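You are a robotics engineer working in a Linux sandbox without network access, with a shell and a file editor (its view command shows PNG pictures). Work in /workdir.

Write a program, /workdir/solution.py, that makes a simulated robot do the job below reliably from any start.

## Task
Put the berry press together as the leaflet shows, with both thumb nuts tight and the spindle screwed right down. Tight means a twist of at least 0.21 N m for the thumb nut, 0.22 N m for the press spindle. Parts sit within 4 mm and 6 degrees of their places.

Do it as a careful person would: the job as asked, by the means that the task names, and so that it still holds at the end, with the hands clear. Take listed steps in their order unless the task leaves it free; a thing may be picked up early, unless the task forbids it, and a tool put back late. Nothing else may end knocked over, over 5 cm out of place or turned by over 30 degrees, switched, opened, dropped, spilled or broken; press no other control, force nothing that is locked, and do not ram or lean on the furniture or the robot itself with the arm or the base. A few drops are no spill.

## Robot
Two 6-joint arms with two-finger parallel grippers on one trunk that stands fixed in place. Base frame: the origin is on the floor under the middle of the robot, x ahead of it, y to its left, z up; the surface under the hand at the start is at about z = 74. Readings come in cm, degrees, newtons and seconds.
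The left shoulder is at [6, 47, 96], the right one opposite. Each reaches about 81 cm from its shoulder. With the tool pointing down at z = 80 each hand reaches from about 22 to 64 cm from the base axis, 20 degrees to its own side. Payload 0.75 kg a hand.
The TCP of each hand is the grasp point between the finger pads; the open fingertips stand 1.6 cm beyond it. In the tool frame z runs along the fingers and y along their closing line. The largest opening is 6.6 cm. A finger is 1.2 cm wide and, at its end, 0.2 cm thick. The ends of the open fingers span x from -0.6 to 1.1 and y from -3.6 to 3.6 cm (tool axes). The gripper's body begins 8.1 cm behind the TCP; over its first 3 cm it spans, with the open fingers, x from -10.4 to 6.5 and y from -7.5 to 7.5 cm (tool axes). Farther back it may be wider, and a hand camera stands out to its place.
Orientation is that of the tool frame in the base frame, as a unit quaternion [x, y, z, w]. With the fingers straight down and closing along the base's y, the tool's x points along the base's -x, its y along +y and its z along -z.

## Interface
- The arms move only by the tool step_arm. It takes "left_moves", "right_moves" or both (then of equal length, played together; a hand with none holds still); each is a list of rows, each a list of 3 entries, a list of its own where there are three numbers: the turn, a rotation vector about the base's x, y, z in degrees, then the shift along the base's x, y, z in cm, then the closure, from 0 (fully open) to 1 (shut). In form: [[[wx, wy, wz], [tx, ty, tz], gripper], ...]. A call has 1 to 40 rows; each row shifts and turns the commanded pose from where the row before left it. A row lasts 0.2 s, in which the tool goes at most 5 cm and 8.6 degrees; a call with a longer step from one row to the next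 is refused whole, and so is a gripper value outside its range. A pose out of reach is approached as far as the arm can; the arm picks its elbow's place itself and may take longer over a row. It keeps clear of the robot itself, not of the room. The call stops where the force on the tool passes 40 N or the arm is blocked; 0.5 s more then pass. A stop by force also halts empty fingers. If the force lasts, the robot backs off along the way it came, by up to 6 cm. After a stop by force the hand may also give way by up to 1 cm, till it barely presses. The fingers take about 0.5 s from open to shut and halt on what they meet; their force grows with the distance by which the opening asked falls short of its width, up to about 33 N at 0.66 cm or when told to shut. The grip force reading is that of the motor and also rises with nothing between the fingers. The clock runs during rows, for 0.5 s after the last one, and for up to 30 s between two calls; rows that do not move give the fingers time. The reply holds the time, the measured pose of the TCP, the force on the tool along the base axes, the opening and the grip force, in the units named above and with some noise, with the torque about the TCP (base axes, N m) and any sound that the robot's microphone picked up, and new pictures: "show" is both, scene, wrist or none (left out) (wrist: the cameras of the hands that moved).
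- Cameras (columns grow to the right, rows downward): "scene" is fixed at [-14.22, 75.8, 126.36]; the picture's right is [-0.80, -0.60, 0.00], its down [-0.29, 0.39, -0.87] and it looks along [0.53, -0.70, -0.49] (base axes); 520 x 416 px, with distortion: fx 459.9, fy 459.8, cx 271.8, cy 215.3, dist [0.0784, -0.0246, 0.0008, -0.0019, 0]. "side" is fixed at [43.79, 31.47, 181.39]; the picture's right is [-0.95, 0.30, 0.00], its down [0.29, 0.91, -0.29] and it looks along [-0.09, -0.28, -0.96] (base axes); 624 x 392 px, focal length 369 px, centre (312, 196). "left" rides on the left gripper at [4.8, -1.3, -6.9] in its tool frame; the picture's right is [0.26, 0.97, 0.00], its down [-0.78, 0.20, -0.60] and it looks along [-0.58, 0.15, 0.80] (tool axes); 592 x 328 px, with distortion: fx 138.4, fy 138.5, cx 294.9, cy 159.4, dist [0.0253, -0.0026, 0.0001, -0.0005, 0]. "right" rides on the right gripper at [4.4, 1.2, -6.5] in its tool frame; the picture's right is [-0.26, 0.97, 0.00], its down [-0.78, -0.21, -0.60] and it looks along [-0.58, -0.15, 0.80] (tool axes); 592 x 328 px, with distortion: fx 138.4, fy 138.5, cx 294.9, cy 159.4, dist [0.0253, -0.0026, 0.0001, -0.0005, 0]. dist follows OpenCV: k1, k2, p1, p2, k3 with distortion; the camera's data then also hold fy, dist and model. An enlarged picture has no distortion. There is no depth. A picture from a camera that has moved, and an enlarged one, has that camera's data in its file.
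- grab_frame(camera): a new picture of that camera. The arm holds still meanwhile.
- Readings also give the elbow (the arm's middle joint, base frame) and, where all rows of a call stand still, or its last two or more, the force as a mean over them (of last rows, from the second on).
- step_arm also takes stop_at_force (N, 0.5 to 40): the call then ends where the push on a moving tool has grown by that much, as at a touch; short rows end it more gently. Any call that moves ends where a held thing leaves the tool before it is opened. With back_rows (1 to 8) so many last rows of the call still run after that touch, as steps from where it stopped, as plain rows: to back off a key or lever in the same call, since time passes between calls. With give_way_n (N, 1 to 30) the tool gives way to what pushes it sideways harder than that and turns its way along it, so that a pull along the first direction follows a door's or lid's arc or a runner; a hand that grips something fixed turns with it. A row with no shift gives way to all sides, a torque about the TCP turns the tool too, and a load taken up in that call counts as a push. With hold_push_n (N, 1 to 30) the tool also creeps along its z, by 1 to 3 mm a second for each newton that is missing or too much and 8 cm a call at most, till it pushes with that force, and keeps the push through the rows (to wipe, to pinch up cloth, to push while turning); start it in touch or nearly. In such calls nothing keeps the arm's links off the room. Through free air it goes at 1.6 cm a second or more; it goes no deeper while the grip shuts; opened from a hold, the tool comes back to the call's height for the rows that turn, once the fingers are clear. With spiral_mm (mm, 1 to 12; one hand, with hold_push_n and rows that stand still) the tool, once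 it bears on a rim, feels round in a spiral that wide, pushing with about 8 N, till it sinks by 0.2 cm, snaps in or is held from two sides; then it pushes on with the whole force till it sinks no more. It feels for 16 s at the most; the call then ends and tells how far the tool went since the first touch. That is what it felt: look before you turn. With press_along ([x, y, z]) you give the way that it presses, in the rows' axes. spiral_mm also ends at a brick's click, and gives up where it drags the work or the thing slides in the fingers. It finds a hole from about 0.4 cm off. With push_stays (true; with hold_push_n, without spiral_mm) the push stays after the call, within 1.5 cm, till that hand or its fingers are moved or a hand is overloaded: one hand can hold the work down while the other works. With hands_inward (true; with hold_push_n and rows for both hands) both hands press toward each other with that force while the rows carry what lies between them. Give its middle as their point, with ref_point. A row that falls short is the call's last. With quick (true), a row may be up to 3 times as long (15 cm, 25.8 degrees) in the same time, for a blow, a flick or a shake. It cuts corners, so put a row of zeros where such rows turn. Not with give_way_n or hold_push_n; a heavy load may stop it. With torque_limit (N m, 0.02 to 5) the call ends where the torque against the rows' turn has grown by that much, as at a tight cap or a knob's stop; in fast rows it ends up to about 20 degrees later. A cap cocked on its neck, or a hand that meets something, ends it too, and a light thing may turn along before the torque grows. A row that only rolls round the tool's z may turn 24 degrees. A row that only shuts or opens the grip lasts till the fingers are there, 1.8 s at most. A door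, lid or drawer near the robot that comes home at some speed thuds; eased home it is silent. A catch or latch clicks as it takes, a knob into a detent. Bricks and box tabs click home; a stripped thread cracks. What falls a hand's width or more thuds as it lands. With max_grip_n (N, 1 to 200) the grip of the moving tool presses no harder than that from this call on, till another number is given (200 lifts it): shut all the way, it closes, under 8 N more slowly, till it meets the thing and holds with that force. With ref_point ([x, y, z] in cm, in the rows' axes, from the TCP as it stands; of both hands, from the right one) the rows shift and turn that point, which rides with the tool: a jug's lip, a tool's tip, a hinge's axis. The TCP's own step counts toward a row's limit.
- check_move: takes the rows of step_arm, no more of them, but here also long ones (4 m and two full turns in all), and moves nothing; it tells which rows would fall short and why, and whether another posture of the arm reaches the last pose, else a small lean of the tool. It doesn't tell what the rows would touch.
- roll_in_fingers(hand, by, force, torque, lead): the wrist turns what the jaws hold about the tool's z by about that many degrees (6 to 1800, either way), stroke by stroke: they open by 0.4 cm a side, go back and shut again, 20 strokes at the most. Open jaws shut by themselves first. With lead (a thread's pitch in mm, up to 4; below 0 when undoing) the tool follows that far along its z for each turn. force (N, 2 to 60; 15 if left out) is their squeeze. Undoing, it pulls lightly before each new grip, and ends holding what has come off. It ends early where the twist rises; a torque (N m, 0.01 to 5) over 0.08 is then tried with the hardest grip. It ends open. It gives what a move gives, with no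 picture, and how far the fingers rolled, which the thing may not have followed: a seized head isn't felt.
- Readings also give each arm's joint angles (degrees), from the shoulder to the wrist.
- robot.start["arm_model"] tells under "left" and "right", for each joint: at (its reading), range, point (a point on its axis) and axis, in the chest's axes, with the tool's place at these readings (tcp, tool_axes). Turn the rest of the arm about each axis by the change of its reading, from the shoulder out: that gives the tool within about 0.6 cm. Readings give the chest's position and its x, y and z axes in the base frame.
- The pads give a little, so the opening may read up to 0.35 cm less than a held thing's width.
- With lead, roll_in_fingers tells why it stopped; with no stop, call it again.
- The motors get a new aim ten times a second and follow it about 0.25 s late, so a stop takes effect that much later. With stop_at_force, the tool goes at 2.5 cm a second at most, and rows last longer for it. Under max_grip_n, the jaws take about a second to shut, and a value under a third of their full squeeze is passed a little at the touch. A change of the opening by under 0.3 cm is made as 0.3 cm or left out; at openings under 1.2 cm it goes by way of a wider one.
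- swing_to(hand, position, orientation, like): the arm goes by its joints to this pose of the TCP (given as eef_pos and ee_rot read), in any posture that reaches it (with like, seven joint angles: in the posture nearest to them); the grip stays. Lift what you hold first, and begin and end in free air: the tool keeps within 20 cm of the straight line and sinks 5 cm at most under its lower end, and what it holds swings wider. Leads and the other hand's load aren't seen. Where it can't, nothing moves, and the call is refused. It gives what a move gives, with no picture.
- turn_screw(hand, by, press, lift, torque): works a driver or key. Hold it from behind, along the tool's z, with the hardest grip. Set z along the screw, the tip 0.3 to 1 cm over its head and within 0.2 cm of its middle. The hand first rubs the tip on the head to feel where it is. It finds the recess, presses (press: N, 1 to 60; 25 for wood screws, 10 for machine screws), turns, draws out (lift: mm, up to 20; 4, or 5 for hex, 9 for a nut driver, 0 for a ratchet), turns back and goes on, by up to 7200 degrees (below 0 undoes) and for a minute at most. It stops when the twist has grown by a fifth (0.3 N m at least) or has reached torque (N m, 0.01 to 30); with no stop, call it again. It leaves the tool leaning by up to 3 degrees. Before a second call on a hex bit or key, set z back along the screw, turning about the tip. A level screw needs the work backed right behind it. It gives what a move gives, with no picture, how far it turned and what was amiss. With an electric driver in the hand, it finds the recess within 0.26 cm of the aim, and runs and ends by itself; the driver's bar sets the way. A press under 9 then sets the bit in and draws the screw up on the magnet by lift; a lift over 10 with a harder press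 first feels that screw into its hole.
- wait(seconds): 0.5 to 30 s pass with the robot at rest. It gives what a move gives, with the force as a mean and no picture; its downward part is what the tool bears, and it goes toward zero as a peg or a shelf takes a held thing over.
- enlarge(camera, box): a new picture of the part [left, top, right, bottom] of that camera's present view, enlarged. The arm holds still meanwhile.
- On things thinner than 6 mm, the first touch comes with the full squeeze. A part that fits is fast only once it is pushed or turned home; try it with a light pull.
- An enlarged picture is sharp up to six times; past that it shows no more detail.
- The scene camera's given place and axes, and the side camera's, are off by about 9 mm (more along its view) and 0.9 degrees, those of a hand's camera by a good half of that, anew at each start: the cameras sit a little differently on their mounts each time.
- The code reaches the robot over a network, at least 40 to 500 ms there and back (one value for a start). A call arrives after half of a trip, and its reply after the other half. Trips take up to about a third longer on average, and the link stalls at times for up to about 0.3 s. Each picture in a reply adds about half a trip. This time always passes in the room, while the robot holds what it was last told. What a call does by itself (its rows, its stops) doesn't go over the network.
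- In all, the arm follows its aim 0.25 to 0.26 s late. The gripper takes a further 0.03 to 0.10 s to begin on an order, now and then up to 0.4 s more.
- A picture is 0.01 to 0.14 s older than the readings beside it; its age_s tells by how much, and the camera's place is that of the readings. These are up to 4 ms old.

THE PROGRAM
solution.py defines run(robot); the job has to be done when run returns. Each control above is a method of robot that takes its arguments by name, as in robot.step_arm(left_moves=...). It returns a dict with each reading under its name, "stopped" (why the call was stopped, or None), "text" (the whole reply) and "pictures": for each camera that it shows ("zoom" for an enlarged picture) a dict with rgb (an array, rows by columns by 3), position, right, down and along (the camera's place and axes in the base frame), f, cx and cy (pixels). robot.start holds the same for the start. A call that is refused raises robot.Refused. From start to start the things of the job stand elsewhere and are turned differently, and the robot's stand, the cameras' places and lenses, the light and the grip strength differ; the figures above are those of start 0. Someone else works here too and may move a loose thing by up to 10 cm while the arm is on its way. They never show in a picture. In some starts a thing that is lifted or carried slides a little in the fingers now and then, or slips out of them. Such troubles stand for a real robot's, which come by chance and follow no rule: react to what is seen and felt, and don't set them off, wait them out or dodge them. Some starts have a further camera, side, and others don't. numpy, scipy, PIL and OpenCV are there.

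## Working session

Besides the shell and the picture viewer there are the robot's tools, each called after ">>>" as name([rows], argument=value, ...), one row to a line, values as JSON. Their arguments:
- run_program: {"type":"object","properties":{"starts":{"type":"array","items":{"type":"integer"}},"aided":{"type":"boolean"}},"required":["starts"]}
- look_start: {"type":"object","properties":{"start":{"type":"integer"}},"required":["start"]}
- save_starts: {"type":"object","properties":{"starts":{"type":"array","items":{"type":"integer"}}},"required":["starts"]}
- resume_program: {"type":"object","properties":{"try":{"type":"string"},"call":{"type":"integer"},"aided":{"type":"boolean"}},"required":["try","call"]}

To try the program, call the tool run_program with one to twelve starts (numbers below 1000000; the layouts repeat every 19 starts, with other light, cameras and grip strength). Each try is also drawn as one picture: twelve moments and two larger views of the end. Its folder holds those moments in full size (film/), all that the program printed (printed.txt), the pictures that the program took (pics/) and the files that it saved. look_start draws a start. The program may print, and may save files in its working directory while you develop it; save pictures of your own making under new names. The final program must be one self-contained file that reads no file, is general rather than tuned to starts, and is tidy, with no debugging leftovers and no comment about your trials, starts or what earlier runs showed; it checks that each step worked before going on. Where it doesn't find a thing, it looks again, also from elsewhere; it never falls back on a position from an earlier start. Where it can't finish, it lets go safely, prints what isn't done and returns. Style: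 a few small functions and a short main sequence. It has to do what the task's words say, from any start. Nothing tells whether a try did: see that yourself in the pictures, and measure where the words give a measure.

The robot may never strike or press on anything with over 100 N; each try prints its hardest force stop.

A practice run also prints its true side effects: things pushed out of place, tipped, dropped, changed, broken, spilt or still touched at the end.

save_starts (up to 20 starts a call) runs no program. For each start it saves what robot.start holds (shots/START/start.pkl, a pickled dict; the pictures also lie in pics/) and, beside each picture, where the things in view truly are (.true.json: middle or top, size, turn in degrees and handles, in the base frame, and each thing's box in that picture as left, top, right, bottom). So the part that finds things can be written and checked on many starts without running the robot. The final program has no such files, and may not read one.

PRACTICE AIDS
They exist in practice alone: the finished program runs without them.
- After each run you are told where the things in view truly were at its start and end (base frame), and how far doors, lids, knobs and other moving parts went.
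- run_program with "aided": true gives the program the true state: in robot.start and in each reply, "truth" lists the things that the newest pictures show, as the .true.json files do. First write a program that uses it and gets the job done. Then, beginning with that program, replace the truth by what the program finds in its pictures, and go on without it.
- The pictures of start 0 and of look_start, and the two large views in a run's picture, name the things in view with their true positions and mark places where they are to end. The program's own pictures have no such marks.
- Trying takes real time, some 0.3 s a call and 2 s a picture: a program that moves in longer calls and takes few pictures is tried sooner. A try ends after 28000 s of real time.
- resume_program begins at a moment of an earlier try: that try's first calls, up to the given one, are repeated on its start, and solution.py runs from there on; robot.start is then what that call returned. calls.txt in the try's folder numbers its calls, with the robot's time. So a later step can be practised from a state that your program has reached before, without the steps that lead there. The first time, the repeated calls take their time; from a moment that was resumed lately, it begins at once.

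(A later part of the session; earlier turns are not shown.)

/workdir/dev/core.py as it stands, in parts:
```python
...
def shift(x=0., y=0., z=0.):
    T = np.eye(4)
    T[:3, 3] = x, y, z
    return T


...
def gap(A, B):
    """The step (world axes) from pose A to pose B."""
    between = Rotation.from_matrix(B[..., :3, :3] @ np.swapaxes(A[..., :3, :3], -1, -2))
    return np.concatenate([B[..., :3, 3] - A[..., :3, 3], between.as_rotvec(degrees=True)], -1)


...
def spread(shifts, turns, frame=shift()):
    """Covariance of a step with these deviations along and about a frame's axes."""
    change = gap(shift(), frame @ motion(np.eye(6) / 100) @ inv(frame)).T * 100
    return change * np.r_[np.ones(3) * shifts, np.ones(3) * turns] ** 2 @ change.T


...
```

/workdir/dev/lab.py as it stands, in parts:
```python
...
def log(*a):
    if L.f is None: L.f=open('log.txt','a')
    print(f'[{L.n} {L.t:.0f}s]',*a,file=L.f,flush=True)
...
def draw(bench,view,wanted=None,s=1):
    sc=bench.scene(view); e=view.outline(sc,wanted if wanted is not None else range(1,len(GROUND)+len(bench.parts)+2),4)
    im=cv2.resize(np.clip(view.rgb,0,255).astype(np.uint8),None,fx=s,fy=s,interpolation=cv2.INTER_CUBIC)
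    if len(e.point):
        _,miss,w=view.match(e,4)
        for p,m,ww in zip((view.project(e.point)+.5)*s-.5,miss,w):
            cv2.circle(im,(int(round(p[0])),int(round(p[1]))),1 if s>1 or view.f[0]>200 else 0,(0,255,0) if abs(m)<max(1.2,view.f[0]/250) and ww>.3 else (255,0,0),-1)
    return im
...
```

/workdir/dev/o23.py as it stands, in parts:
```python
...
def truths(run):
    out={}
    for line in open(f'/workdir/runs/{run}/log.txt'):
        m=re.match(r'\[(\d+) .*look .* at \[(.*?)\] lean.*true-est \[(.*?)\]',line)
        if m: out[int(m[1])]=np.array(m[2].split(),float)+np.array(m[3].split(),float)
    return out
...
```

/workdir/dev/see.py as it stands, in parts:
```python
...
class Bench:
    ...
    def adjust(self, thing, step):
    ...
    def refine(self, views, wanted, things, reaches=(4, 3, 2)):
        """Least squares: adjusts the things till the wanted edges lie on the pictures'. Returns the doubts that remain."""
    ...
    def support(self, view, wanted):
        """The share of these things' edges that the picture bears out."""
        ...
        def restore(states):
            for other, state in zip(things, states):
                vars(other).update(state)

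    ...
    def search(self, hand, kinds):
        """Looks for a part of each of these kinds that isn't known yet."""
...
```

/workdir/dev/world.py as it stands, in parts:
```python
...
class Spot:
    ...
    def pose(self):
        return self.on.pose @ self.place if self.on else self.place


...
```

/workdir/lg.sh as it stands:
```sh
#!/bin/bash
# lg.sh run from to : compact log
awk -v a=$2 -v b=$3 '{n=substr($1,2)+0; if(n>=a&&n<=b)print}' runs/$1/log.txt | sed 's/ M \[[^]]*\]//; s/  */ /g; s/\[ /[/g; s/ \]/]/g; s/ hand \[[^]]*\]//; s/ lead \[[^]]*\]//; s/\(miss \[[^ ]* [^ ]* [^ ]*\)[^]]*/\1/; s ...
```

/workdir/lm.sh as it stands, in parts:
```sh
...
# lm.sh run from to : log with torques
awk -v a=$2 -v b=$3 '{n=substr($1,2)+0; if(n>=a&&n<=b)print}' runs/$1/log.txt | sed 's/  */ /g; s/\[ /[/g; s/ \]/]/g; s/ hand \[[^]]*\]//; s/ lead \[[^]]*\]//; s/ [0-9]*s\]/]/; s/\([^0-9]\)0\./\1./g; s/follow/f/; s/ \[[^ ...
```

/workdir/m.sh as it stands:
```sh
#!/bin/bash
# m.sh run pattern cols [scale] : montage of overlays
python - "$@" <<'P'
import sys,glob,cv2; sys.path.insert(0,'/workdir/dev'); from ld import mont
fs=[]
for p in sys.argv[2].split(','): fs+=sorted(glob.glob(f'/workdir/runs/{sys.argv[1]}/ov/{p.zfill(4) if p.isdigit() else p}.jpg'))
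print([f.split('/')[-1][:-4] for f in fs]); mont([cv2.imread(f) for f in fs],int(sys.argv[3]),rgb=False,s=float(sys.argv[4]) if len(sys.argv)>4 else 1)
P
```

View /workdir/runs/037_start46/film.png

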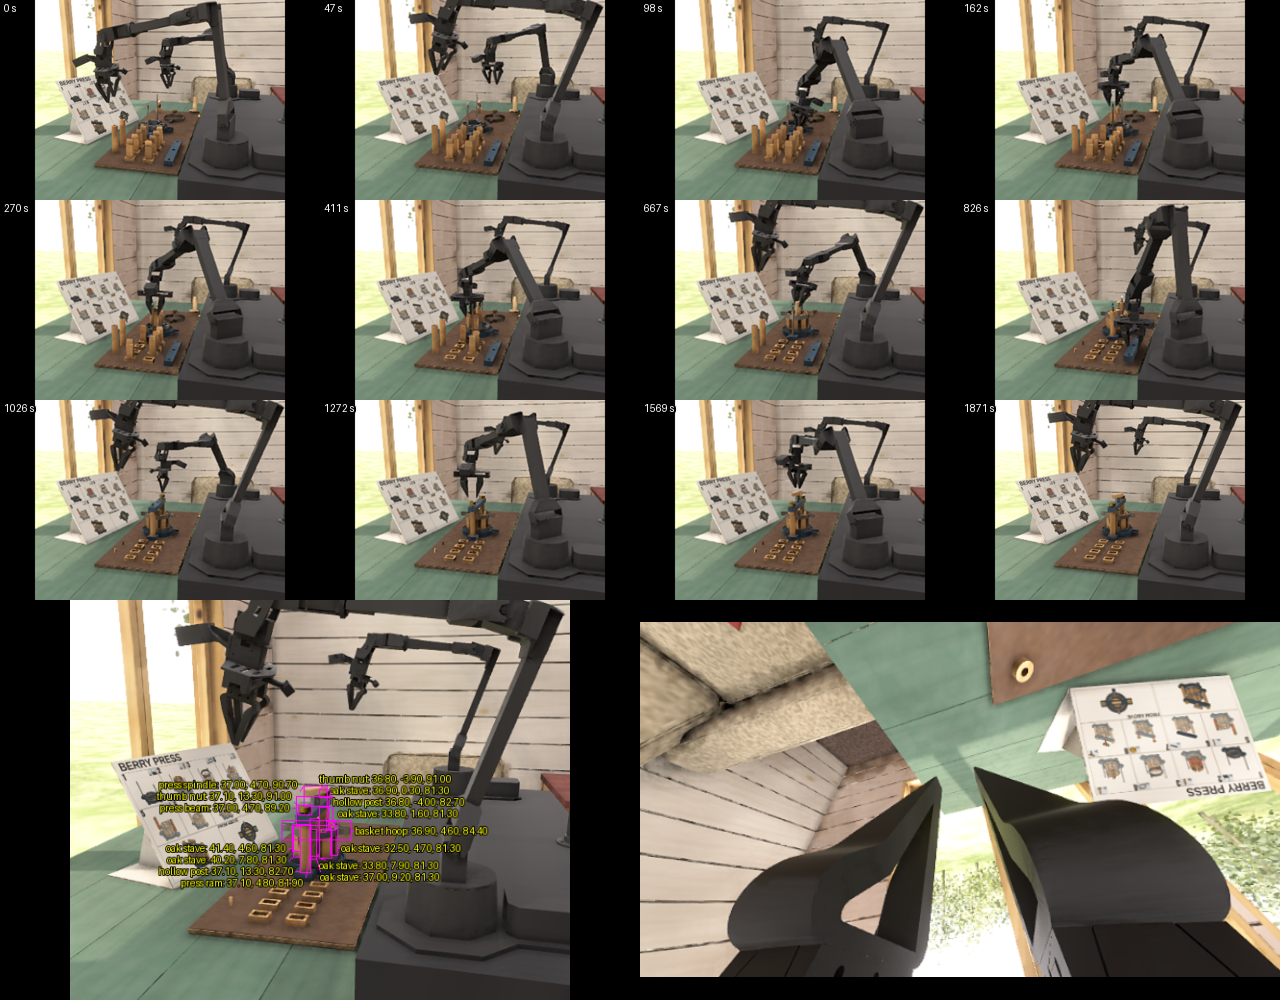

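```bash
cd /workdir; ./lg.sh 037_start47 1150 1180; echo; ./lg.sh 037_start56 1262 1300
```

```text
[1151] look r b.68 q.84 nut [-.14 .27 -.02 -.2 -.54 -.06] at [-.12 -8.32 15.81] lean .1 true-est [.02 .02 -.01] tilt 0 yaw 62.0 base [-.17 .28 .2]
[1152] send [-.5 -8.32 19.57] F [-6.1 -4.5 -.1] 3.59
[1152] f 1 miss [-.08 -.04 -.2] F [-6.1 -4.5 -.1]
[1153] f 4 miss [-.11 -.05 -.01] F [1.6 1. 4.]
[1155] STOPPED stopped in row 5 (right hand): the torque grew by the amount asked; the commanded pose is now the measured one
[1156] f 55 miss [-.41 .57 .12] F [-4.2 -2.6 -.1] foot [-.19 -8.33 15.02]
[1158] f 4 miss [-.15 -.17 .14] F [1. .6 -6.]
[1158] TURNED 9.573440051471842
[1158] STROKE nut [-.19 -8.33 15.02] 270 right tilt 0
[1159] f 2 miss [-.14 -. -.3] F [-9.2 -6.2 -2.1]
[1162] look r b.68 q.82 nut [.07 -.01 -.02 .28 .13 -.01] at [-.12 -8.34 15.81] lean .2 true-est [.02 .04 -.01] tilt 0 yaw 55.0 base [-.17 .27 .19]
[1163] send [-.5 -8.2 19.56] F [7.1 5.3 -1.1] 3.61
[1163] f 1 miss [-.09 .05 -.2] F [7.1 5.3 -1.1]
[1164] f 4 miss [-. .04 -.] F [1.5 1.2 3.9]
[1166] STOPPED stopped in row 10 (right hand): the held thing left the tool; the commanded pose is now the measured one
[1167] MISHAP the nut slipped out of the fingers
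[1167] FORGET nut [-1.15 -6.87 15.82] true-est [1.35 -1.63 -.02] tilt 0 yaw 52.0
[1169] f 4 miss [-.07 -.1 .17] F [-.4 -.3 -5.4]
[1170] f 7 miss [-.13 -.05 -.07] F [3.1 2.5 -3.6]
[1171] look r b.51 q.00 base [-.16 .26 .35]
[1174] f 7 miss [-.07 -.12 -.15] F [10.6 5. -.8]
[1175] look r b.53 q.00 base [-.15 .25 .57]
[1177] STROKE nut [.08 -8.34 15.04] 270 right tilt 0
[1178] f 15 miss [.03 -.12 -.24] F [-7.7 -4.9 -.5]

[1263] look r b.70 q.90 nut [.04 -.01 -.04 1.2 .74 .06] at [-1.68 7.78 15.82] lean .7 true-est [-.02 .02 -.02] tilt 0 yaw -126.0 base [-1.37 -.85 1.72]
[1264] send [-1.7 7.7 19.56] F [6.4 6.9 2.3] 3.59
[1264] f 1 miss [-.01 .04 -.25] F [6.4 6.9 2.3]
[1265] f 4 miss [-.02 -.12 -.1] F [2. 2.3 3.7]
[1267] f 19 miss [.13 .03 .07] F [-7.6 -14.2 .3] foot [-1.56 7.81 15.06]
[1269] f 4 miss [.23 -.02 .61] F [-1.8 -3.6 -4.7]
[1269] TURNED None
[1269] STROKE nut [-1.56 7.81 15.06] 120 right tilt 30
[1270] f 20 miss [-.15 .01 -.12] F [1.3 1.6 3.3]
[1273] look r b.69 q.90 nut [-.13 -. -.04 1.26 1.01 .14] at [-1.7 7.79 15.82] lean .6 true-est [-. .01 -.02] tilt 0 yaw -143.0 base [-1.39 -.86 1.86]
[1274] send [-1.44 7.42 19.77] F [16.6 15. 1.4] 3.71
[1274] f 1 miss [.18 -.13 -.01] F [16.6 15. 1.4]
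[1275] f 4 miss [-. .06 -.01] F [1.9 1.3 3.7]
[1277] STOPPED stopped in row 18 (right hand): the held thing left the tool; the commanded pose is now the measured one
[1278] MISHAP the nut slipped out of the fingers
[1278] FORGET nut [-2.41 9. 16.71] true-est [-1.69 -1.3 -.91] tilt 0 yaw -136.0
[1280] f 4 miss [-.15 .02 .17] F [.5 1.2 -6.2]
[1281] f 19 miss [.01 -.23 .26] F [8.5 .6 3.5]
[1282] f 17 miss [-.07 .07 -.52] F [-9.9 9.9 -2.1]
[1283] pin left q.34 [.32 .17 .24 -.05 .28 .5]
[1283] pin base q.59 [-1.16 .05 . .01 .01 7.81]
[1283] look l b.34 q.00 base [-2.69 -.74 9.38]
[1285] STROKE nut [-4.13 7.73 15.01] 105 right tilt 15
[1286] f 17 miss [-.04 -.11 .68] F [7.8 -.2 4.7]
[1287] f 19 miss [.13 -.14 -.9] F [-12.9 -14.9 -4.]
[1290] look r b.68 q.91 nut [.01 .02 .01 .68 .16 -.02] at [-4.12 7.74 15.82] lean .5 true-est [.02 -.04 -.02] tilt 0 yaw -136.0 base [-2.68 -.75 9.36]
[1291] send [-4.31 7.86 19.91] F [14.7 17.7 2.] 3.59
[1291] f 1 miss [-.18 .1 .1] F [14.7 17.7 2.]
[1292] f 4 miss [-.13 .1 -.14] F [1.1 1.5 3.8]
[1294] STOPPED stopped in row 22 (right hand): the held thing left the tool; the commanded pose is now the measured one
[1295] MISHAP the nut slipped out of the fingers
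[1295] FORGET nut [-3.86 7.72 16.04] true-est [-2.24 -.22 -.24] tilt 0 yaw -129.0
[1297] f 4 miss [-.01 .01 .02] F [.5 .6 -5.4]
[1298] f 6 miss [.06 -.14 -.16] F [9.2 15.7 1.9]
[1299] pin right q.31 [.06 -.1 -.02 .01 .43 -.01]
[1299] pin base q.54 [-1. -.06 . .01 .01 6.94]
[1299] look r b.31 q.00 base [-3.81 -.7 16.02]
```

```bash
cd /workdir; cat > dev/o26.py <<'P'
import re,glob,sys,numpy as np
for f in sorted(glob.glob('/workdir/runs/'+sys.argv[1]+'*/log.txt')):
    out=[];cur=None
    for l in open(f):
        if 'STROKE' in l:
            m=re.search(r'STROKE (\w+) \[(.*?)\] (\d+) (\w+) tilt (\d+)',l)
            if not m: continue
            cur=dict(k=m[1][0],ang=m[3],h=m[4][0],tilt=m[5],stop='',n=l.split()[0][1:]); out.append(cur)
        elif cur is not None:
            if ' look ' in l and 'true-est' in l and 'z' not in cur or ' look ' in l and 'true-est' in l and 'M' not in cur:
                m=re.search(r'at \[(.*?)\].*yaw (\S+)',l); cur['z']=float(m[1].split()[2]); cur['yaw']=float(m[2])
            if 'STOPPED' in l: cur['stop']=re.search(r'row (\d+)',l)[1]+('T' if 'torque' in l else 'L' if 'left the' in l else 'F')
            if 'follow' in l and 'foot' in l and 'M' not in cur: cur['M']=float(re.search(r' M \[(.*?)\]',l)[1].split()[2])
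            if 'DONE' in l: cur=None
    print(f.split('/')[-2])
    for k in 'ns':
        free=[o['M'] for o in out if o['k']==k and 'M' in o and not o['stop'] and o.get('z',0)>(15.9 if k=='n' else 15.65)]
        if free: print('  ',k,'free M',len(free),np.round(np.percentile(free,[0,50,100]),2))
    print('   ',' | '.join(f"{o['k']}{o['h']}{o['tilt']} {o['ang']} z{o.get('z',0)%1:.2f} y{o.get('yaw',0):.0f} {o['stop']} M{o.get('M','')}" for o in out if o['stop'] or o.get('M',0)>0.27))
P
python dev/o26.py 037
```

```text
037_start41
   n free M 26 [-0.02  0.08  0.11]
   s free M 12 [0.02 0.06 0.12]
    nl15 105 z0.80 y-39 5T M-0.13 | nl15 105 z0.80 y-39 7T M-0.1 | nr0 270 z0.83 y-155 17T M-0.14 | nr0 270 z0.81 y133 4T M-0.22 | sr0 180 z0.57 y68  M0.37 | sr0 180 z0.50 y-109 4T M-0.23 | sr0 165 z0.49 y-116 4T M-0.23
037_start46
   n free M 16 [0.01 0.06 0.21]
   s free M 11 [-0.01  0.08  0.11]
    nr0 270 z0.83 y-127 8T M-0.06 | nr0 270 z0.82 y-131 10T M-0.2 | nl0 270 z0.83 y-109 10T M-0.13 | nl0 270 z0.82 y-144 10T M-0.13 | sl0 180 z0.59 y-24 23T M0.11 | sl0 270 z0.53 y-121 4T M0.02
037_start47
   n free M 24 [-0.01  0.07  0.13]
   s free M 11 [0.04 0.06 0.08]
    nr15 120 z0.81 y-35 9T M-0.03 | nr15 120 z0.81 y-35 10T M0.09 | nr0 270 z0.88 y-29  M0.34 | nr0 270 z0.81 y62 5T M-0.03 | nr0 270 z0.81 y55 10L M | nr0 270 z0.83 y52 5T M-0.17 | sr0 180 z0.60 y-111  M0.37 | sr0 195 z0.52 y73 4T M-0.09 | sr0 180 z0.52 y64 4T M0.03
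037_start50
   n free M 19 [0.01 0.07 0.1 ]
   s free M 10 [0.03 0.07 0.09]
    nl8 180 z0.84 y148 22T M-0.1 | nl0 270 z0.81 y50 10T M-0.07 | nr0 270 z0.81 y-22 11T M-0.26 | nr0 270 z0.81 y-61 4T M-0.25 | sr0 180 z0.53 y-102 11T M-0.08 | sr0 270 z0.51 y-146 4T M-0.25
037_start52
   n free M 27 [0.01 0.08 0.11]
   s free M 11 [0.05 0.08 0.12]
    nr22 105 z0.84 y59 8T M-0.24 | nr22 120 z0.84 y56 3T M-0.16 | nl0 270 z0.84 y121 11T M-0.18 | nl0 270 z0.83 y78 4T M-0.24 | sl0 180 z0.57 y163 14T M-0.13 | sl0 270 z0.54 y104 4T M-0.34
037_start54
   n free M 24 [0.   0.1  0.14]
   s free M 11 [0.04 0.05 0.09]
    nr15 120 z0.80 y139  M0.36 | nr15 120 z0.79 y94 3T M-0.11 | nr15 135 z0.80 y95 3T M-0.17 | nr0 270 z0.80 y-126 20T M-0.13 | nr0 270 z0.78 y149 4T M-0.13 | sr0 180 z0.54 y67 9T M-0.11 | sr0 150 z0.51 y35 4T M0.08
037_start55
   n free M 24 [-0.01  0.08  0.11]
    nr15 120 z0.83 y40 17T M-0.05 | nr15 135 z0.82 y-28 10T M-0.33 | nl0 270 z0.82 y74 4T M-0.19 | nl0 270 z0.81 y66 4T M-0.28
037_start56
   n free M 28 [-0.02  0.1   0.16]
   s free M 12 [-0.01  0.06  0.08]
    nr30 120 z0.82 y-143 18L M | nr15 105 z0.82 y-136 22L M | nr15 135 z0.82 y-129 5T M0.02 | nr15 150 z0.83 y-129 5T M-0.12 | nr0 270 z0.85 y100 17T M-0.1 | nr0 270 z0.83 y29 10T M-0.19 | sr0 180 z0.63 y65  M0.36 | sr0 180 z0.55 y-112 4T M-0.2 | sr0 180 z0.55 y-115 4T M-0.18
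```

```bash
cd /workdir; grep -h MISHAP runs/037_start55/log.txt runs/037_start56/log.txt; n=$(grep "post has slid" runs/037_start55/log.txt | head -1 | sed 's/\[\([0-9]*\).*/\1/'); ./lg.sh 037_start55 $((n-18)) $((n+22)) | cut -c1-170;  n=$(grep "post has slid" runs/037_start56/log.txt | head -1 | sed 's/\[\([0-9]*\).*/\1/'); echo; ./lg.sh 037_start56 $((n-18)) $((n+2)) | cut -c1-170
```

```text
[629 982s] MISHAP the post has slid in the fingers
[547 757s] MISHAP the post has slid in the fingers
[855 1129s] MISHAP the beam does not go down
[944 1218s] MISHAP the beam does not go down
[1278 1795s] MISHAP the nut slipped out of the fingers
[1295 1832s] MISHAP the nut slipped out of the fingers
[611] f 3 miss [.09 .03 .46] F [13.2 -16.8 4.3] foot [-13.68 -3.54 16.47]
[612] f 5 miss [.32 -.24 1.96] F [3.2 -3.2 15.4] foot [-13.26 -4.07 16.43]
[615] look l b.77 q.78 post [-.31 .5 .02 3.88 3.13 .11] at [-13.43 -3.72 21.95] lean 2.1 true-est [-.07 -.08 -.05] tilt 2 yaw -126.0 base [-14.03 5.09 1.71]
[616] f 2 miss [-.02 -.02 -.11] F [-8.8 10.7 -5.6] foot [-13.6 -3.62 17.3]
[617] send [-13.86 -3.53 25.53] F [11.7 -15.3 2.6] 2.12
[617] f 1 miss [-.08 .03 .16] F [11.7 -15.3 2.6] foot [-13.86 -3.46 17.67]
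[620] look l b.81 q.79 post [.03 -.01 .01 -.02 -.05 .05] at [-13.85 -3.46 23.18] lean .1 true-est [-.05 -.14 -.08] tilt 0 yaw -126.0 base [-14.03 5.1 1.7]
[621] f 2 miss [-.02 -.1 -.01] F [1.2 -2.4 3.9] foot [-13.79 -3.62 16.85]
[622] send [-13.85 -3.68 24.83] F [-2.3 3.2 -3.] 2.12
[622] f 1 miss [-.05 -.12 .1] F [-2.3 3.2 -3.] foot [-13.83 -3.64 16.96]
[623] send [-13.84 -3.69 24.83] F [9. -12.4 3.] 2.12
[623] f 1 miss [-.04 -.13 .1] F [9. -12.4 3.] foot [-13.82 -3.67 16.96]
[624] send [-13.75 -3.62 24.83] F [1.2 -2. -.5] 2.12
[624] f 1 miss [.05 -.06 .1] F [1.2 -2. -.5] foot [-13.72 -3.6 16.96]
[625] f 3 miss [.14 -.12 .46] F [4.6 -6.1 9.8] foot [-13.59 -3.72 16.48]
[626] f 5 miss [.26 -.31 1.99] F [5.6 -7.6 17.8] foot [-13.35 -4.11 16.47]
[629] look l b.81 q.78 post [-.23 .46 -.02 3.8 2.49 .03] at [-13.48 -3.81 21.95] lean 1.8 true-est [-.02 -.09 -.05] tilt 2 yaw -126.0 base [-14.03 5.08 1.71]
[629] MISHAP the post has slid in the fingers
[630] f 4 miss [-.01 .01 .3] F [.6 -1.2 -5.9] foot [-13.61 -3.64 18.71]
[631] f 14 miss [-.16 . .] F [1. -2.8 3.5] foot [-16.14 -10. 4.01]
[634] look l b.63 q.88 post [.14 .07 -.17 .18 -.3 .14] at [-16.05 -9.95 9.33] lean .5 true-est [-.05 -.05 -.03] tilt 1 yaw -97.0 base [-14.07 5.04 1.63]
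[635] f 2 miss [-.06 -.13 .13] F [1.2 -3. 3.] foot [-16.02 -10.09 1.23]
[638] look l b.56 q.84 post [.18 .15 -.36 -.04 -.34 -.04] at [-15.89 -9.96 6.37] lean .7 true-est [-.01 -.04 -.07] tilt 0 yaw -97.0 base [-14.08 5.05 1.64]
[639] send [-15.86 -10.11 8.51] F [-2.4 3.9 2.4] 2.12
[639] f 1 miss [.14 -.09 .13] F [-2.4 3.9 2.4] foot [-15.85 -10.14 .59]
[640] f 3 miss [.06 -.1 .45] F [-.8 .5 6.4] foot [-15.93 -10.19 .06]
[641] f 2 miss [.13 -.15 .61] F [-7.7 15.6 3.] foot [-15.84 -10.23 .07]
[644] look l b.52 q.83 post [-.04 .01 -.04 .12 .32 .] at [-15.87 -10.17 5.53] lean .4 true-est [-.03 -.03 -.03] tilt 0 yaw -98.0 base [-14.09 5.01 1.5]
[646] f 8 miss [.15 -.19 .58] F [.8 -1.7 -5.8]
[649] look l b.64 q.93 post [.14 -.2 .02 -.06 -.08 -.] at [-15.87 -10.2 5.53] lean .1 true-est [-.03 -. -.03] tilt 0 yaw -98.0 base [-14.08 5.02 1.43]
[649] PLAN post [-15.87 -10.2 5.53] right 2.4 tilt 23>22 to [-13.87 -3.58 2.01] [49. 49. 66. 10. 45. -19.]
[650] f 23 miss [-.06 .14 .69] F [7.9 -.6 4.2]
[651] f 17 miss [-.14 -.21 -.34] F [-6. -7.4 .8]

[529] f 3 miss [.22 -.16 .27] F [.2 .1 -6.7] foot [7.82 19.7 2.29]
[530] f 15 miss [.12 -.09 -.16] F [-12.2 12.9 -6.1] foot [-1.08 7.38 20.25]
[533] look l b.72 q.81 post [.43 .51 .21 .6 1.62 .03] at [-.47 7.83 25.95] lean 2.1 true-est [-.03 -.03 -.05] tilt 2 yaw -147.0 base [-1.14 -1.15 .]
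[534] f 3 miss [-.31 .05 .08] F [13.6 -15.1 2.7] foot [-1.48 7.53 17.59]
[535] send [-1.4 7.23 25.36] F [-5.4 5.8 -1.1] 2.15
[535] f 1 miss [. -.14 -.14] F [-5.4 5.8 -1.1] foot [-1.1 7.31 17.37]
[538] look l b.75 q.79 post [-.01 .11 -.05 .03 .02 -.08] at [-1.13 7.43 22.83] lean .2 true-est [.03 -.03 -.03] tilt 1 yaw -147.0 base [-1.15 -1.13 -.02]
[539] send [-1.47 7.34 24.96] F [5.9 -6.6 3.2] 2.15
[539] f 1 miss [-.06 -.06 .1] F [5.9 -6.6 3.2] foot [-1.21 7.44 16.96]
[540] f 3 miss [.02 -.14 .42] F [8.4 -9.2 3.6] foot [-1.12 7.26 16.43]
[541] f 5 miss [.07 -.2 .67] F [3.6 -3.8 8.2] foot [-1.03 7.15 15.1]
[542] f 5 miss [.04 -.62 1.85] F [2.7 -3.6 12.5] foot [-.94 6.52 14.96]
[543] f 20 miss [.05 -.5 1.52] F [-7.3 7.8 6.4] foot [-.96 6.7 14.78]
[544] f 5 miss [.05 -.73 1.78] F [5.9 -7.9 14.5] foot [-.92 6.39 14.57]
[547] pin post q.79 [-.2 1.1 .61 10.06 1.45 .14]
[547] look l b.71 q.87 post [-.2 1.2 .54 10.09 1.47 .] at [-1.1 6.87 20.56] lean 7.5 true-est [-. .03 -.06] tilt 7 yaw -142.0 base [-1.16 -1.12 -.15]
[547] MISHAP the post has slid in the fingers
[548] f 6 miss [.09 -.24 .4] F [.1 -.4 -5.6] foot [-.97 7.3 18.81]
[549] f 7 miss [.16 -.11 .33] F [5.2 -5.5 -3.2] foot [-.94 7.28 20.74]
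```

```bash
cd /workdir; ./lg.sh 037_start56 756 860 | grep -v send | cut -c1-165 | sed 's/true-est/te/; s/ base .*//' | head -90
```

```text
[759] identify beam q.88 [-12.46 19.52 .98] lean 1 te [.06 -.02 .02] tilt 0 yaw -90.0
[759] PLAN beam [-12.46 19.52 .98] right 3.2 tilt 22>22 to [-1.13 -1.1 13.02] [39. 41. 69. 21. 57. -64.]
[760] f 14 miss [-.16 -.11 .3] F [7.5 -.3 3.9]
[761] f 25 miss [-.26 -.41 -.63] F [-1. -1.2 3.]
[765] pin
[765] look r b.67 q.78 beam [-.17 -.46 .26 -.15 .59 -.14] at [-12.62 19.06 1.23] lean 1.2 te [.22 .44 -.23] tilt 0 yaw -90.0
[766] f 1 miss [.1 .17 .16] F [-5.5 -9.6 2.1]
[767] f 4 miss [.12 -.03 .07] F [-1.2 -2. 3.2]
[769] f 3 miss [.04 -.09 -.42] F [4.9 9. -10.2] foot [-12.58 18.95 1.81]
[770] f 15 miss [.32 .17 .07] F [14.5 11.8 -2.2] foot [-.83 -.93 20.5]
[773] look r b.59 q.89 beam [-.1 .26 -.03 .63 -.7 .08] at [-.93 -.68 21.46] lean .7 te [.13 .18 -.16] tilt 1 yaw -90.0
[774] f 2 miss [.02 -.07 .12] F [1.7 1.4 .9] foot [-1.1 -1.19 17.64]
[777] look r b.66 q.81 beam [-.05 -.08 .02 .28 -.4 .18] at [-1.16 -1.29 18.66] lean .9 te [.06 .29 -.16] tilt 1 yaw -90.0
[778] f 2 miss [.14 -. .44] F [-8.5 -7. -4.2] foot [-.97 -1.12 17.31]
[779] f 1 miss [.14 .02 .45] F [-10.4 -8.2 -5.3] foot [-.96 -1.1 17.32]
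[780] f 1 miss [.07 .07 .44] F [-4.9 -3.5 -3.5] foot [-1.04 -1.04 17.31]
[781] f 1 miss [.03 .04 .36] F [-9.6 -7.6 -4.7] foot [-1.09 -1.08 17.23]
[782] f 4 miss [.06 -. .53] F [-2.2 -1.9 1.7] foot [-1.05 -1.12 16.55]
[783] f 2 miss [.07 .02 .84] F [-.5 -1.6 6.1] foot [-1.04 -1.09 16.54]
[786] look r b.66 q.79 beam [-.06 -.09 .02 -.58 .22 .16] at [-1.1 -1.18 17.56] lean .2 te [.1 .28 -.16] tilt 0 yaw -90.0
[787] f 2 miss [-.05 .06 .17] F [1.5 .9 -9.8] foot [-1.14 -1.13 17.6]
[788] f 1 miss [-.03 .03 .14] F [-7.9 -6.5 -5.4] foot [-1.15 -1.11 17.66]
[791] look r b.66 q.80 beam [-.05 -.07 .05 .18 .08 .13] at [-1.2 -1.18 18.71] lean .3 te [.1 .28 -.21] tilt 0 yaw -90.0
[792] f 2 miss [.03 .04 .34] F [-.8 -.6 -.2] foot [-1.11 -1.12 17.21]
[793] f 1 miss [.03 .04 .31] F [2.7 1.8 .1] foot [-1.11 -1.11 17.18]
[794] f 1 miss [.02 .03 .29] F [-.8 -.9 -1.5] foot [-1.12 -1.13 17.16]
[795] f 1 miss [-.02 .04 .25] F [1.9 1.2 -.9] foot [-1.16 -1.12 17.12]
[796] f 3 miss [-.02 .14 .61] F [1. 1.2 1.5] foot [-1.15 -1. 16.63]
[797] f 2 miss [.06 .17 .8] F [2.2 1.1 5.9] foot [-1.06 -.95 16.58]
[800] look r b.67 q.76 beam [-.05 -.07 . -.7 .04 -.04] at [-1.11 -1.02 17.58] lean .5 te [.11 .32 -.18] tilt 0 yaw -90.0
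[801] f 2 miss [.01 .11 .26] F [1.3 1.7 -9.7] foot [-1.08 -.9 17.71]
[802] f 1 miss [-.04 .17 .51] F [-10.5 -8.1 -5.8] foot [-1.16 -.95 18.03]
[803] f 1 miss [.09 -.01 .38] F [-1.9 -.9 -1.4] foot [-1.03 -1.15 17.9]
[806] look r b.66 q.74 beam [-.03 -.04 -.02 .19 .05 .01] at [-1.07 -1.2 18.88] lean .4 te [.07 .3 -.18] tilt 1 yaw -90.0
[807] f 3 miss [.06 -.01 .4] F [1.5 .9 .8] foot [-.99 -1.12 17.27]
[808] f 1 miss [.1 .12 .39] F [-11. -8.2 -5.6] foot [-.97 -.99 17.26]
[809] f 1 miss [.07 .08 .19] F [4.5 4. -.8] foot [-1.01 -1.03 17.06]
[810] f 1 miss [.05 .07 .17] F [4.9 3.9 -.5] foot [-1.03 -1.04 17.04]
[811] f 3 miss [.1 .14 .54] F [.3 .1 1.6] foot [-.95 -.95 16.57]
[812] f 2 miss [.15 .17 .84] F [6. 3.6 9.5] foot [-.89 -.91 16.56]
[815] look r b.65 q.76 beam [-.06 -.08 .03 -.88 .37 -.17] at [-.96 -.99 17.58] lean .5 te [.16 .39 -.18] tilt 0 yaw -90.0
[816] f 2 miss [-. .08 .28] F [1.8 1.5 -9.9] foot [-.95 -.91 17.72]
[817] f 1 miss [-.03 .13 .29] F [13.4 10.6 -4.2] foot [-1.14 -1.01 17.81]
[820] look r b.64 q.75 beam [-.06 -.08 .04 .36 -.17 .12] at [-1.21 -1.09 18.85] lean .8 te [.11 .39 -.25] tilt 0 yaw -90.0
[821] f 2 miss [.11 .06 .36] F [-10. -7.3 -5.2] foot [-.93 -1.03 17.23]
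[822] f 1 miss [.04 -.02 .17] F [2.6 1.5 -.] foot [-1.01 -1.12 17.04]
[823] f 3 miss [.13 -. .54] F [1.1 .1 3.3] foot [-.9 -1.09 16.56]
[824] f 2 miss [.2 .08 .85] F [2.2 .5 6.4] foot [-.82 -1. 16.56]
[827] look r b.62 q.73 beam [-.06 -.11 .04 -.63 .32 -.12] at [-.89 -1.11 17.6] lean .4 te [.09 .41 -.2] tilt 0 yaw -90.0
[828] f 2 miss [.06 .15 .06] F [1.7 2.2 -9.9] foot [-.83 -.96 17.51]
[829] f 1 miss [.09 .07 .15] F [9. 7.2 -5.9] foot [-1.04 -1.06 17.67]
[832] look r b.63 q.74 beam [-.01 -.03 .04 .07 -.15 .03] at [-1.05 -1.09 18.71] lean .2 te [.15 .39 -.21] tilt 1 yaw -90.0
[833] f 2 miss [.04 .11 .36] F [1.3 1.3 .9] foot [-1.06 -.95 17.23]
[834] f 1 miss [.05 .05 .24] F [.5 .1 -.2] foot [-1.05 -1.02 17.11]
[835] f 1 miss [.01 .03 .11] F [2.3 1.6 .2] foot [-1.1 -1.04 16.98]
[836] f 3 miss [.05 .05 .55] F [2. 1.3 3.1] foot [-1.06 -1. 16.57]
[837] f 2 miss [.22 .22 .83] F [5.7 3.4 9.1] foot [-.86 -.8 16.55]
[840] look r b.62 q.75 beam [-.05 -.12 .04 -.96 .4 -.09] at [-.92 -.92 17.6] lean .3 te [.12 .42 -.2] tilt 0 yaw -91.0
[841] f 2 miss [.02 .16 .26] F [2.5 2. -9.4] foot [-.89 -.75 17.7]
[842] f 1 miss [.02 .13 .23] F [13.3 10.4 -4.4] foot [-1.08 -.98 17.75]
[845] look r b.62 q.78 beam [-.04 -.07 . .06 .21 -.21] at [-1.12 -1.06 18.75] lean .5 te [.12 .36 -.15] tilt 1 yaw -90.0
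[846] f 2 miss [.06 .07 .45] F [-. -.1 .1] foot [-1.1 -1.09 17.33]
[847] f 1 miss [.05 .05 .27] F [-2.4 -1.8 -.8] foot [-1.12 -1.11 17.15]
[848] f 1 miss [.05 .05 .24] F [-.9 -.9 -.8] foot [-1.12 -1.12 17.12]
[849] f 1 miss [.04 .04 .22] F [-3.8 -2.4 -2.] foot [-1.13 -1.13 17.1]
[850] f 3 miss [.12 .03 .56] F [1.8 1.6 3.] foot [-1.03 -1.13 16.58]
[851] f 2 miss [.22 .11 .84] F [1.9 1.4 5.1] foot [-.92 -1.02 16.58]
[854] look r b.63 q.74 beam [-.06 -.08 .02 -.94 .11 .1] at [-.99 -1.1 17.6] lean .6 te [.09 .4 -.2] tilt 0 yaw -90.0
[855] f 2 miss [.1 .05 .36] F [4.4 2.8 -8.2] foot [-.86 -1.04 17.8]
[855] MISHAP the beam does not go down
[856] f 2 miss [.14 . .21] F [1.6 1.7 -10.] foot [-.69 -1.03 18.69]
[857] f 3 miss [.19 .06 .35] F [2.6 2.4 -9.1] foot [-.91 -1.06 20.77]
[860] look r b.60 q.83 beam [-.05 .05 -.01 .11 .33 -.04] at [-.96 -1.01 21.76] lean .4 te [.06 .31 -.16] tilt 0 yaw -90.0
```

```bash
cd /workdir; ./m.sh 037_start56 '765,773,791' 1; ./lg.sh 037_start56 861 1050 | grep -E "look|PLAN|MISH|DONE" | cut -c1-165 | sed 's/true-est/te/; s/ base .*//' | tail -22
```

```text
['0765', '0773', '0791']
[920] look r b.62 q.84 beam [.01 .04 -.01 .06 -.75 .14] at [-1.14 -1.12 18.67] lean 1.0 te [.14 .32 -.17] tilt 1 yaw -90.0
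[929] look r b.62 q.83 beam [-.02 -.01 . -.8 -.03 -.03] at [-1.05 -.99 17.54] lean .5 te [.05 .29 -.14] tilt 0 yaw -90.0
[934] look r b.62 q.83 beam [. .09 -.05 .03 .12 .1] at [-1.02 -1.07 19.01] lean .4 te [.02 .17 -.11] tilt 1 yaw -90.0
[943] look r b.60 q.78 beam [.03 .1 -.04 -.35 .67 .6] at [-.9 -.89 17.43] lean .2 te [-. -.01 -.03] tilt 0 yaw -90.0
[944] MISHAP the beam does not go down
[949] look r b.60 q.90 beam [-.04 -.01 .01 -.14 .36 -.25] at [-1.06 -1.04 21.67] lean .4 te [-.04 -.06 .03] tilt 0 yaw -90.0
[953] look r b.62 q.84 beam [-.03 -.06 . .27 -.09 .1] at [-1.11 -1.04 18.84] lean .6 te [-.09 -.06 -.04] tilt 1 yaw -90.0
[968] look r b.64 q.69 beam [.06 .28 -. 1.15 -1.55 .93] at [-.97 -.8 14.25] lean 2.6 te [-.13 -.3 .05] tilt 1 yaw -90.0
[975] look r b.64 q.67 beam [-.02 .11 -.01 1.1 -.43 .41] at [-1.08 -.79 14.14] lean 2.1 te [-.12 -.41 .06] tilt 1 yaw -90.0
[982] look r b.63 q.67 beam [-.02 .05 .01 .36 -.15 .43] at [-1.08 -.74 14.01] lean 1.5 te [-.12 -.46 -.01] tilt 1 yaw -90.0
[987] look r b.60 q.81 beam [-.15 -.25 .1 -.02 -.38 -.11] at [-1.29 -1.38 14.12] lean .4 te [.09 .18 -.12] tilt 0 yaw -90.0
[987] DONE fill beam mishaps 2 cpu 260 rss 572
[987] PLAN nut [-20.1 -24.49 -.12] right 2.84 tilt 5>30 to [-1.14 7.47 15.81] [60. 52. 47. -28. 67. -116.]
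[992] look r b.56 q.90 nut [-.05 -.04 .04 -.2 1.15 -.09] at [-20.13 -24.53 -.07] lean 23.9 te [.03 .13 -.13] tilt 24 yaw 60.0
[1000] look r b.59 q.93 nut [-.08 -.05 .06 .89 .7 -.09] at [-1.51 7.35 20.4] lean 1.1 te [.01 .05 -.1] tilt 1 yaw -111.0
[1004] look r b.63 q.93 nut [.05 -.12 -. .23 .11 -.02] at [-1.24 7.28 18.25] lean .3 te [.04 .02 -.05] tilt 1 yaw -110.0
[1014] look r b.66 q.90 nut [.01 -.09 .05 .5 .9 -.] at [-1.18 7.46 16.59] lean .7 te [.08 .04 -.09] tilt 0 yaw -111.0
[1019] look r b.63 q.92 nut [-.03 -.02 -.03 .53 .12 -.] at [-1.17 7.46 16.58] lean .5 te [.07 .04 -.08] tilt 0 yaw -111.0
[1019] DONE fill nut mishaps 0 cpu 267 rss 572
[1023] look r b.71 q.91 nut [.02 .01 -.01 .03 -.14 -.05] at [-1.16 7.47 16.58] lean .5 te [.06 .03 -.08] tilt 0 yaw -111.0
[1033] look r b.72 q.90 nut [-.01 -.02 -.07 1.07 .71 -.02] at [-1.15 7.47 16.54] lean .5 te [.05 .03 -.04] tilt 0 yaw 154.0
[1044] look r b.71 q.92 nut [-.04 -.04 -.06 1.23 .39 .19] at [-1.19 7.47 16.51] lean .4 te [-.01 .03 -.01] tilt 0 yaw 51.0
```

View /tmp/a.png

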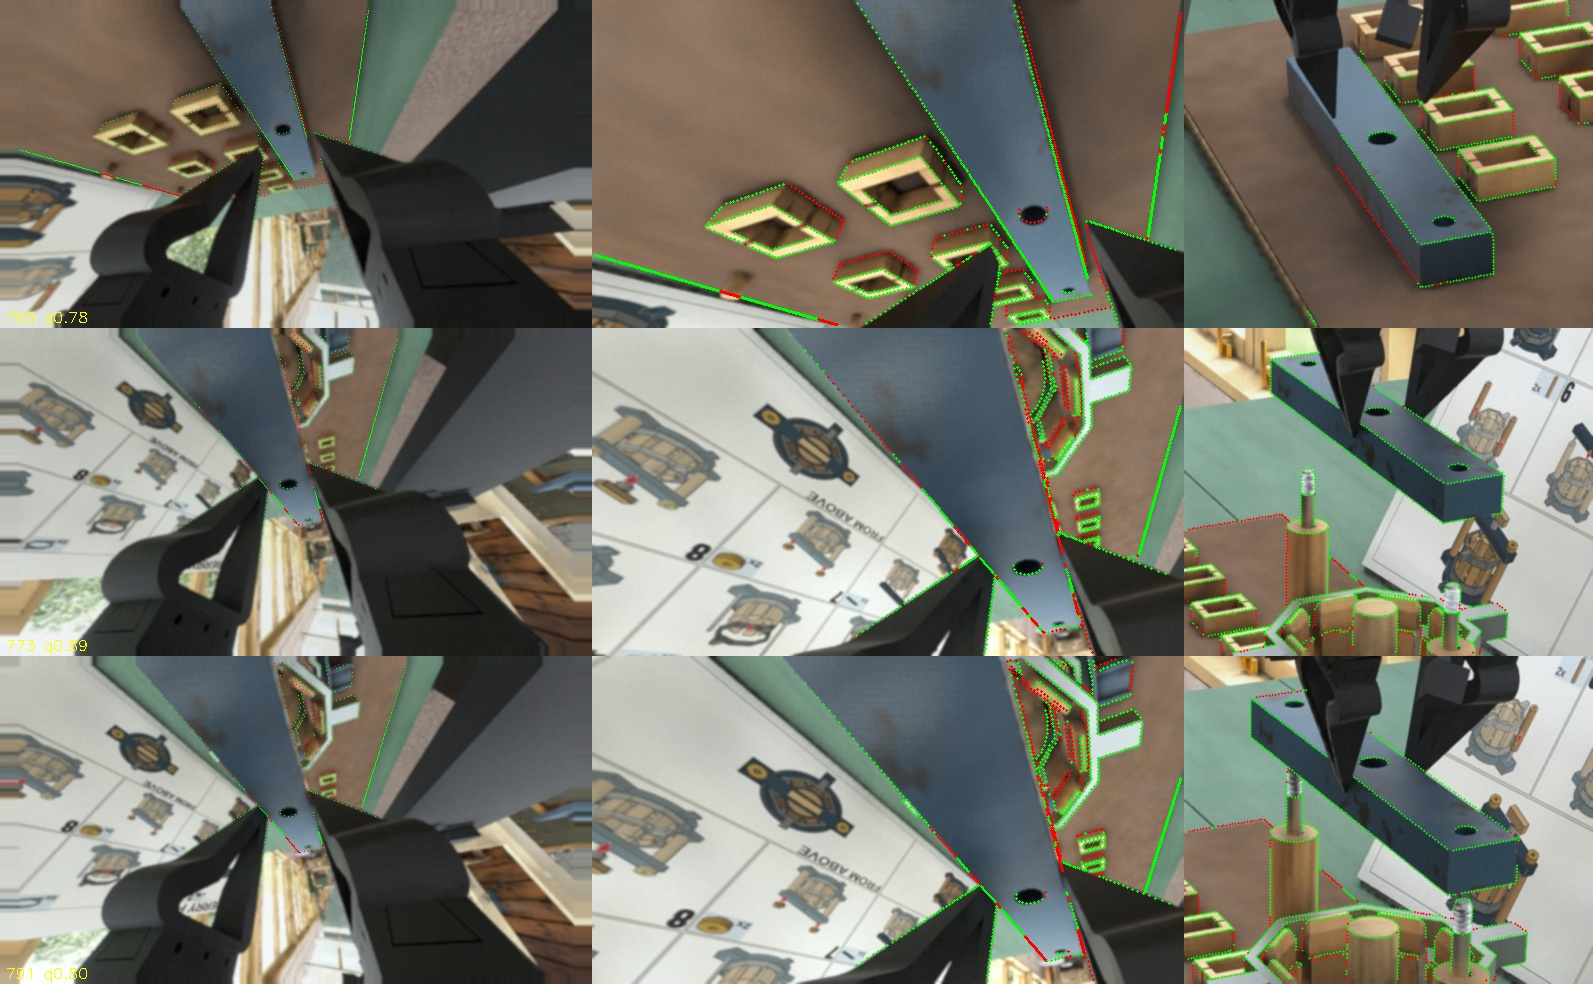

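```bash
cd /workdir; cat dev/o23.py | head -50; for s in 41 46 47 50 52 54 55 56; do echo $s $(grep -E "look . .* beam " runs/037_start$s/log.txt | sed 's/  */ /g; s/\[ /[/g; s/ \]/]/g' | awk '{print}' | sed 's/.* at \[[^ ]* [^ ]* \([^]]*\)\].*true-est \(\[[^]]*\]\).*/z\1\2/; s/0\././g' | tail -7); done
```

```text
import os; os.environ['OMP_NUM_THREADS']=os.environ['OPENBLAS_NUM_THREADS']='1'
import sys,glob,re; from lab import *
cv2.setNumThreads(1)
def truths(run):
    out={}
    for line in open(f'/workdir/runs/{run}/log.txt'):
        m=re.match(r'\[(\d+) .*look .* at \[(.*?)\] lean.*true-est \[(.*?)\]',line)
        if m: out[int(m[1])]=np.array(m[2].split(),float)+np.array(m[3].split(),float)
    return out
def replay(run,only=None,every=1):
    T=truths(run); files=sorted(glob.glob(f'/workdir/runs/{run}/st/*.pkl')); res=[]
    for k,(f0,f) in enumerate(zip(files,files[1:])):
        n=int(f[-8:-4])
        if n not in T or (only and n not in only) or (not only and k%every): continue
        b,v,i=(*restore(f),None)[:3]
        if not isinstance(i,int) or len(v)<3: continue
        b0=restore(f0)[0]; p=b.parts[i]; hand=v[0].source; h0=b0.hands[b.hands.index(hand)]; old=p.middle-T[n]
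        if len(b0.parts)!=len(b.parts): continue
        p0=b0.parts[i]; read=hand.read; hand.errors,hand.doubt,hand.read=h0.errors,h0.doubt,h0.read; post=p.pose
        if hand.load is p:
            if h0.load is p0: hand.hold,p.doubt=h0.hold,p0.doubt
            else: hand.hold,p.doubt=inv(hand.hop.grasp),0; p.loosen(spread((0.15, 0.05, 0.15), (2, 2, 1.5), inv(hand.hold) @ shift(PAD_X, 0, 1)))
            p.loosen(spread((0.1, 0.02, 0.1), (0.7, 2, 0.5), inv(hand.hold) @ shift(PAD_X, 0, 1)))
        elif h0.load is p0 or norm(p0.middle-p.middle)>3 or p.seat: p.pose=shift(*T[n]-p.middle+RNG.normal(0,.07,3))@p.pose; p.doubt=0; p.loosen(spread((.1,.1,.2),2))
        else: p.pose,p.doubt=p0.pose,p0.doubt; p.loosen(spread(.25,1))
        P=float(os.environ.get('P',0)); R=np.random.default_rng(n); u=R.uniform(-1,1,3)*P
        if hand.load is p: pin=shift(PAD_X,0,1); hand.hold=pin@shift(u[0],0,u[1]*.6)@ry(10*u[2])@inv(pin)@hand.hold
        elif not p.seat and p.kind is not STAVE and norm(p.middle[:2]-b.base.middle[:2])>10: p.pose=shift(*p.middle)@shift(u[0],u[1])@rz(10*u[2])@shift(*-p.middle)@p.pose
        hand.moved_to(read); hand.moved_to(read); b.base.loosen(sliding(.05))
        q=list(v[:2]); hand.picture=lambda *a:q.pop(0); b.eye.picture=lambda *a:v[2]
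        t=time.process_time(); r=b.look(hand,p); t=time.process_time()-t
        s=[b.support(x,[i+3]) for x in v]; e=p.middle-T[n]; res.append((n,norm(old),norm(e),s[1],s[2],t,hand.load is p))
        if only or norm(e)>.35: print(run,n,p.kind.name,'held' if hand.load is p else 'free',old,'->',e,np.round(s,2),flush=True)
    return np.array(res)
if __name__=='__main__':
    exec(os.environ.get('X',''))
    allr=[]
    for a in sys.argv[1:]:
        run,_,ns=a.partition(':'); allr.append(replay('034_start'+run,[int(x) for x in ns.split(',')] if ns else None,int(os.environ.get('EVERY',1))))
    r=np.vstack(allr); print(len(r),'old rms %.3f new rms %.3f median %.3f/%.3f  >.3: %d/%d  support %.3f %.3f  t %.2f'%(np.sqrt((r[:,1]**2).mean()),np.sqrt((r[:,2]**2).mean()),np.median(r[:,1]),np.median(r[:,2]),(r[:,1]>.3).sum(),(r[:,2]>.3).sum(),r[:,3].mean(),r[:,4].mean(),r[:,5].mean()))
41 z.99[.06 .02 .01] z.99[.05 -. .01] z.99[.05 -. .01] z21.04[-. .06 -.04] z18.36[.03 .03 -.06] z14.01[.02 . -.01] z14.01[. -.01 -.01]
46 z1.02[.01 -. -.02] z2.71[-.1 .1 -.01] z18.78[-.07 .02 .02] z14.09[-.04 .02 .01] z14.01[-.05 -.05 -.01]
47 z1.07[.06 -.12 -.07] z1.02[.03 -.08 -.02] z1.01[.02 -.06 -.01] z21.25[. -.07 -.05] z18.46[-. .01 -.06] z14.2[.01 -.04 .] z14.[-.02 -.02 -.]
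50 z.98[.02 .01 .02] z2.64[-.03 -.01 -.04] z18.68[-.03 .03 -.08] z14.08[.01 .04 .02] z14.02[-.01 -.02 -.02]
52 z-.15[.25 -.13 -.05] z-.12[.2 -.21 -.08] z-.03[.03 -.18 -.17] z2.89[-.04 .05 -.09] z18.94[-.01 .04 -.04] z14.04[-.03 .1 -.04] z14.03[-.04 .04 -.03]
54 z17.33[-.05 -.01 -.03] z18.57[.01 .04 .03] z16.[.05 -.04 -.] z16.[.04 -.04 -.] z16.[.02 .04 -.] z14.15[.02 .05 .05] z13.99[.04 -.04 .01]
55 z.5[-.15 -.49 .1] z-.33[-.16 -.47 .13] z-.24[-.07 -.14 .04] z2.88[.01 .05 -.08] z18.66[.04 .06 -.06] z14.03[.01 .03 -.03] z14.01[. .03 -.01]
56 z17.43[-. -.01 -.03] z21.67[-.04 -.06 .03] z18.84[-.09 -.06 -.04] z14.25[-.13 -.3 .05] z14.14[-.12 -.41 .06] z14.01[-.12 -.46 -.01] z14.12[.09 .18 -.12]
```

```bash
cd /workdir/dev; cat > o27.py <<'P'
from o23 import *
run=sys.argv[1]; T=truths(run); ims=[]
for n in map(int,sys.argv[2].split(',')):
    b,v,i=restore(f'/workdir/runs/{run}/st/{n:04d}.pkl'); p=b.parts[i]; h=v[0].source
    print(n,'as was',p.middle-T[n],[round(b.support(x,[i+3]),2) for x in v],'sd',np.sqrt(np.diag(p.doubt)), 'hold',gap(shift(),h.hold) if h.load else '')
    b.adjust(p,np.r_[(T[n]-p.middle)@p.pose[:3,:3],0,0,0]); p.stray*=0; p.doubt=spread(.3,2)
    print('   at truth',[round(b.support(x,[i+3]),2) for x in v])
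    for k in range(2):
        b.refine(v[1:],[i+3],[p]); print('   refined',p.middle-T[n],[round(b.support(x,[i+3]),2) for x in v])
    ims.append(draw(b,v[1],[i+3],2))
cv2.imwrite('/tmp/a.png',np.vstack(ims)[...,::-1])
P
python o27.py 037_start56 765,791
```

```text
765 as was [-0.22 -0.44  0.23] [0.69, 0.58, 0.78] sd [0.02 0.05 0.03 0.1  0.39 0.07] hold 
   at truth [0.41, 0.3, 0.53]
   refined [-0.22 -0.45  0.23] [0.68, 0.58, 0.78]
   refined [-0.22 -0.45  0.23] [0.68, 0.7, 0.78]
791 as was [-0.1  -0.28  0.21] [0.52, 0.47, 0.8] sd [0.01 0.03 0.02 0.09 0.31 0.09] hold [   0.75    0.08    2.7  -114.86 -113.88   22.02]
   at truth [0.39, 0.41, 0.51]
   refined [-0.09 -0.25  0.19] [0.49, 0.48, 0.82]
   refined [-0.09 -0.26  0.2 ] [0.51, 0.49, 0.82]
```

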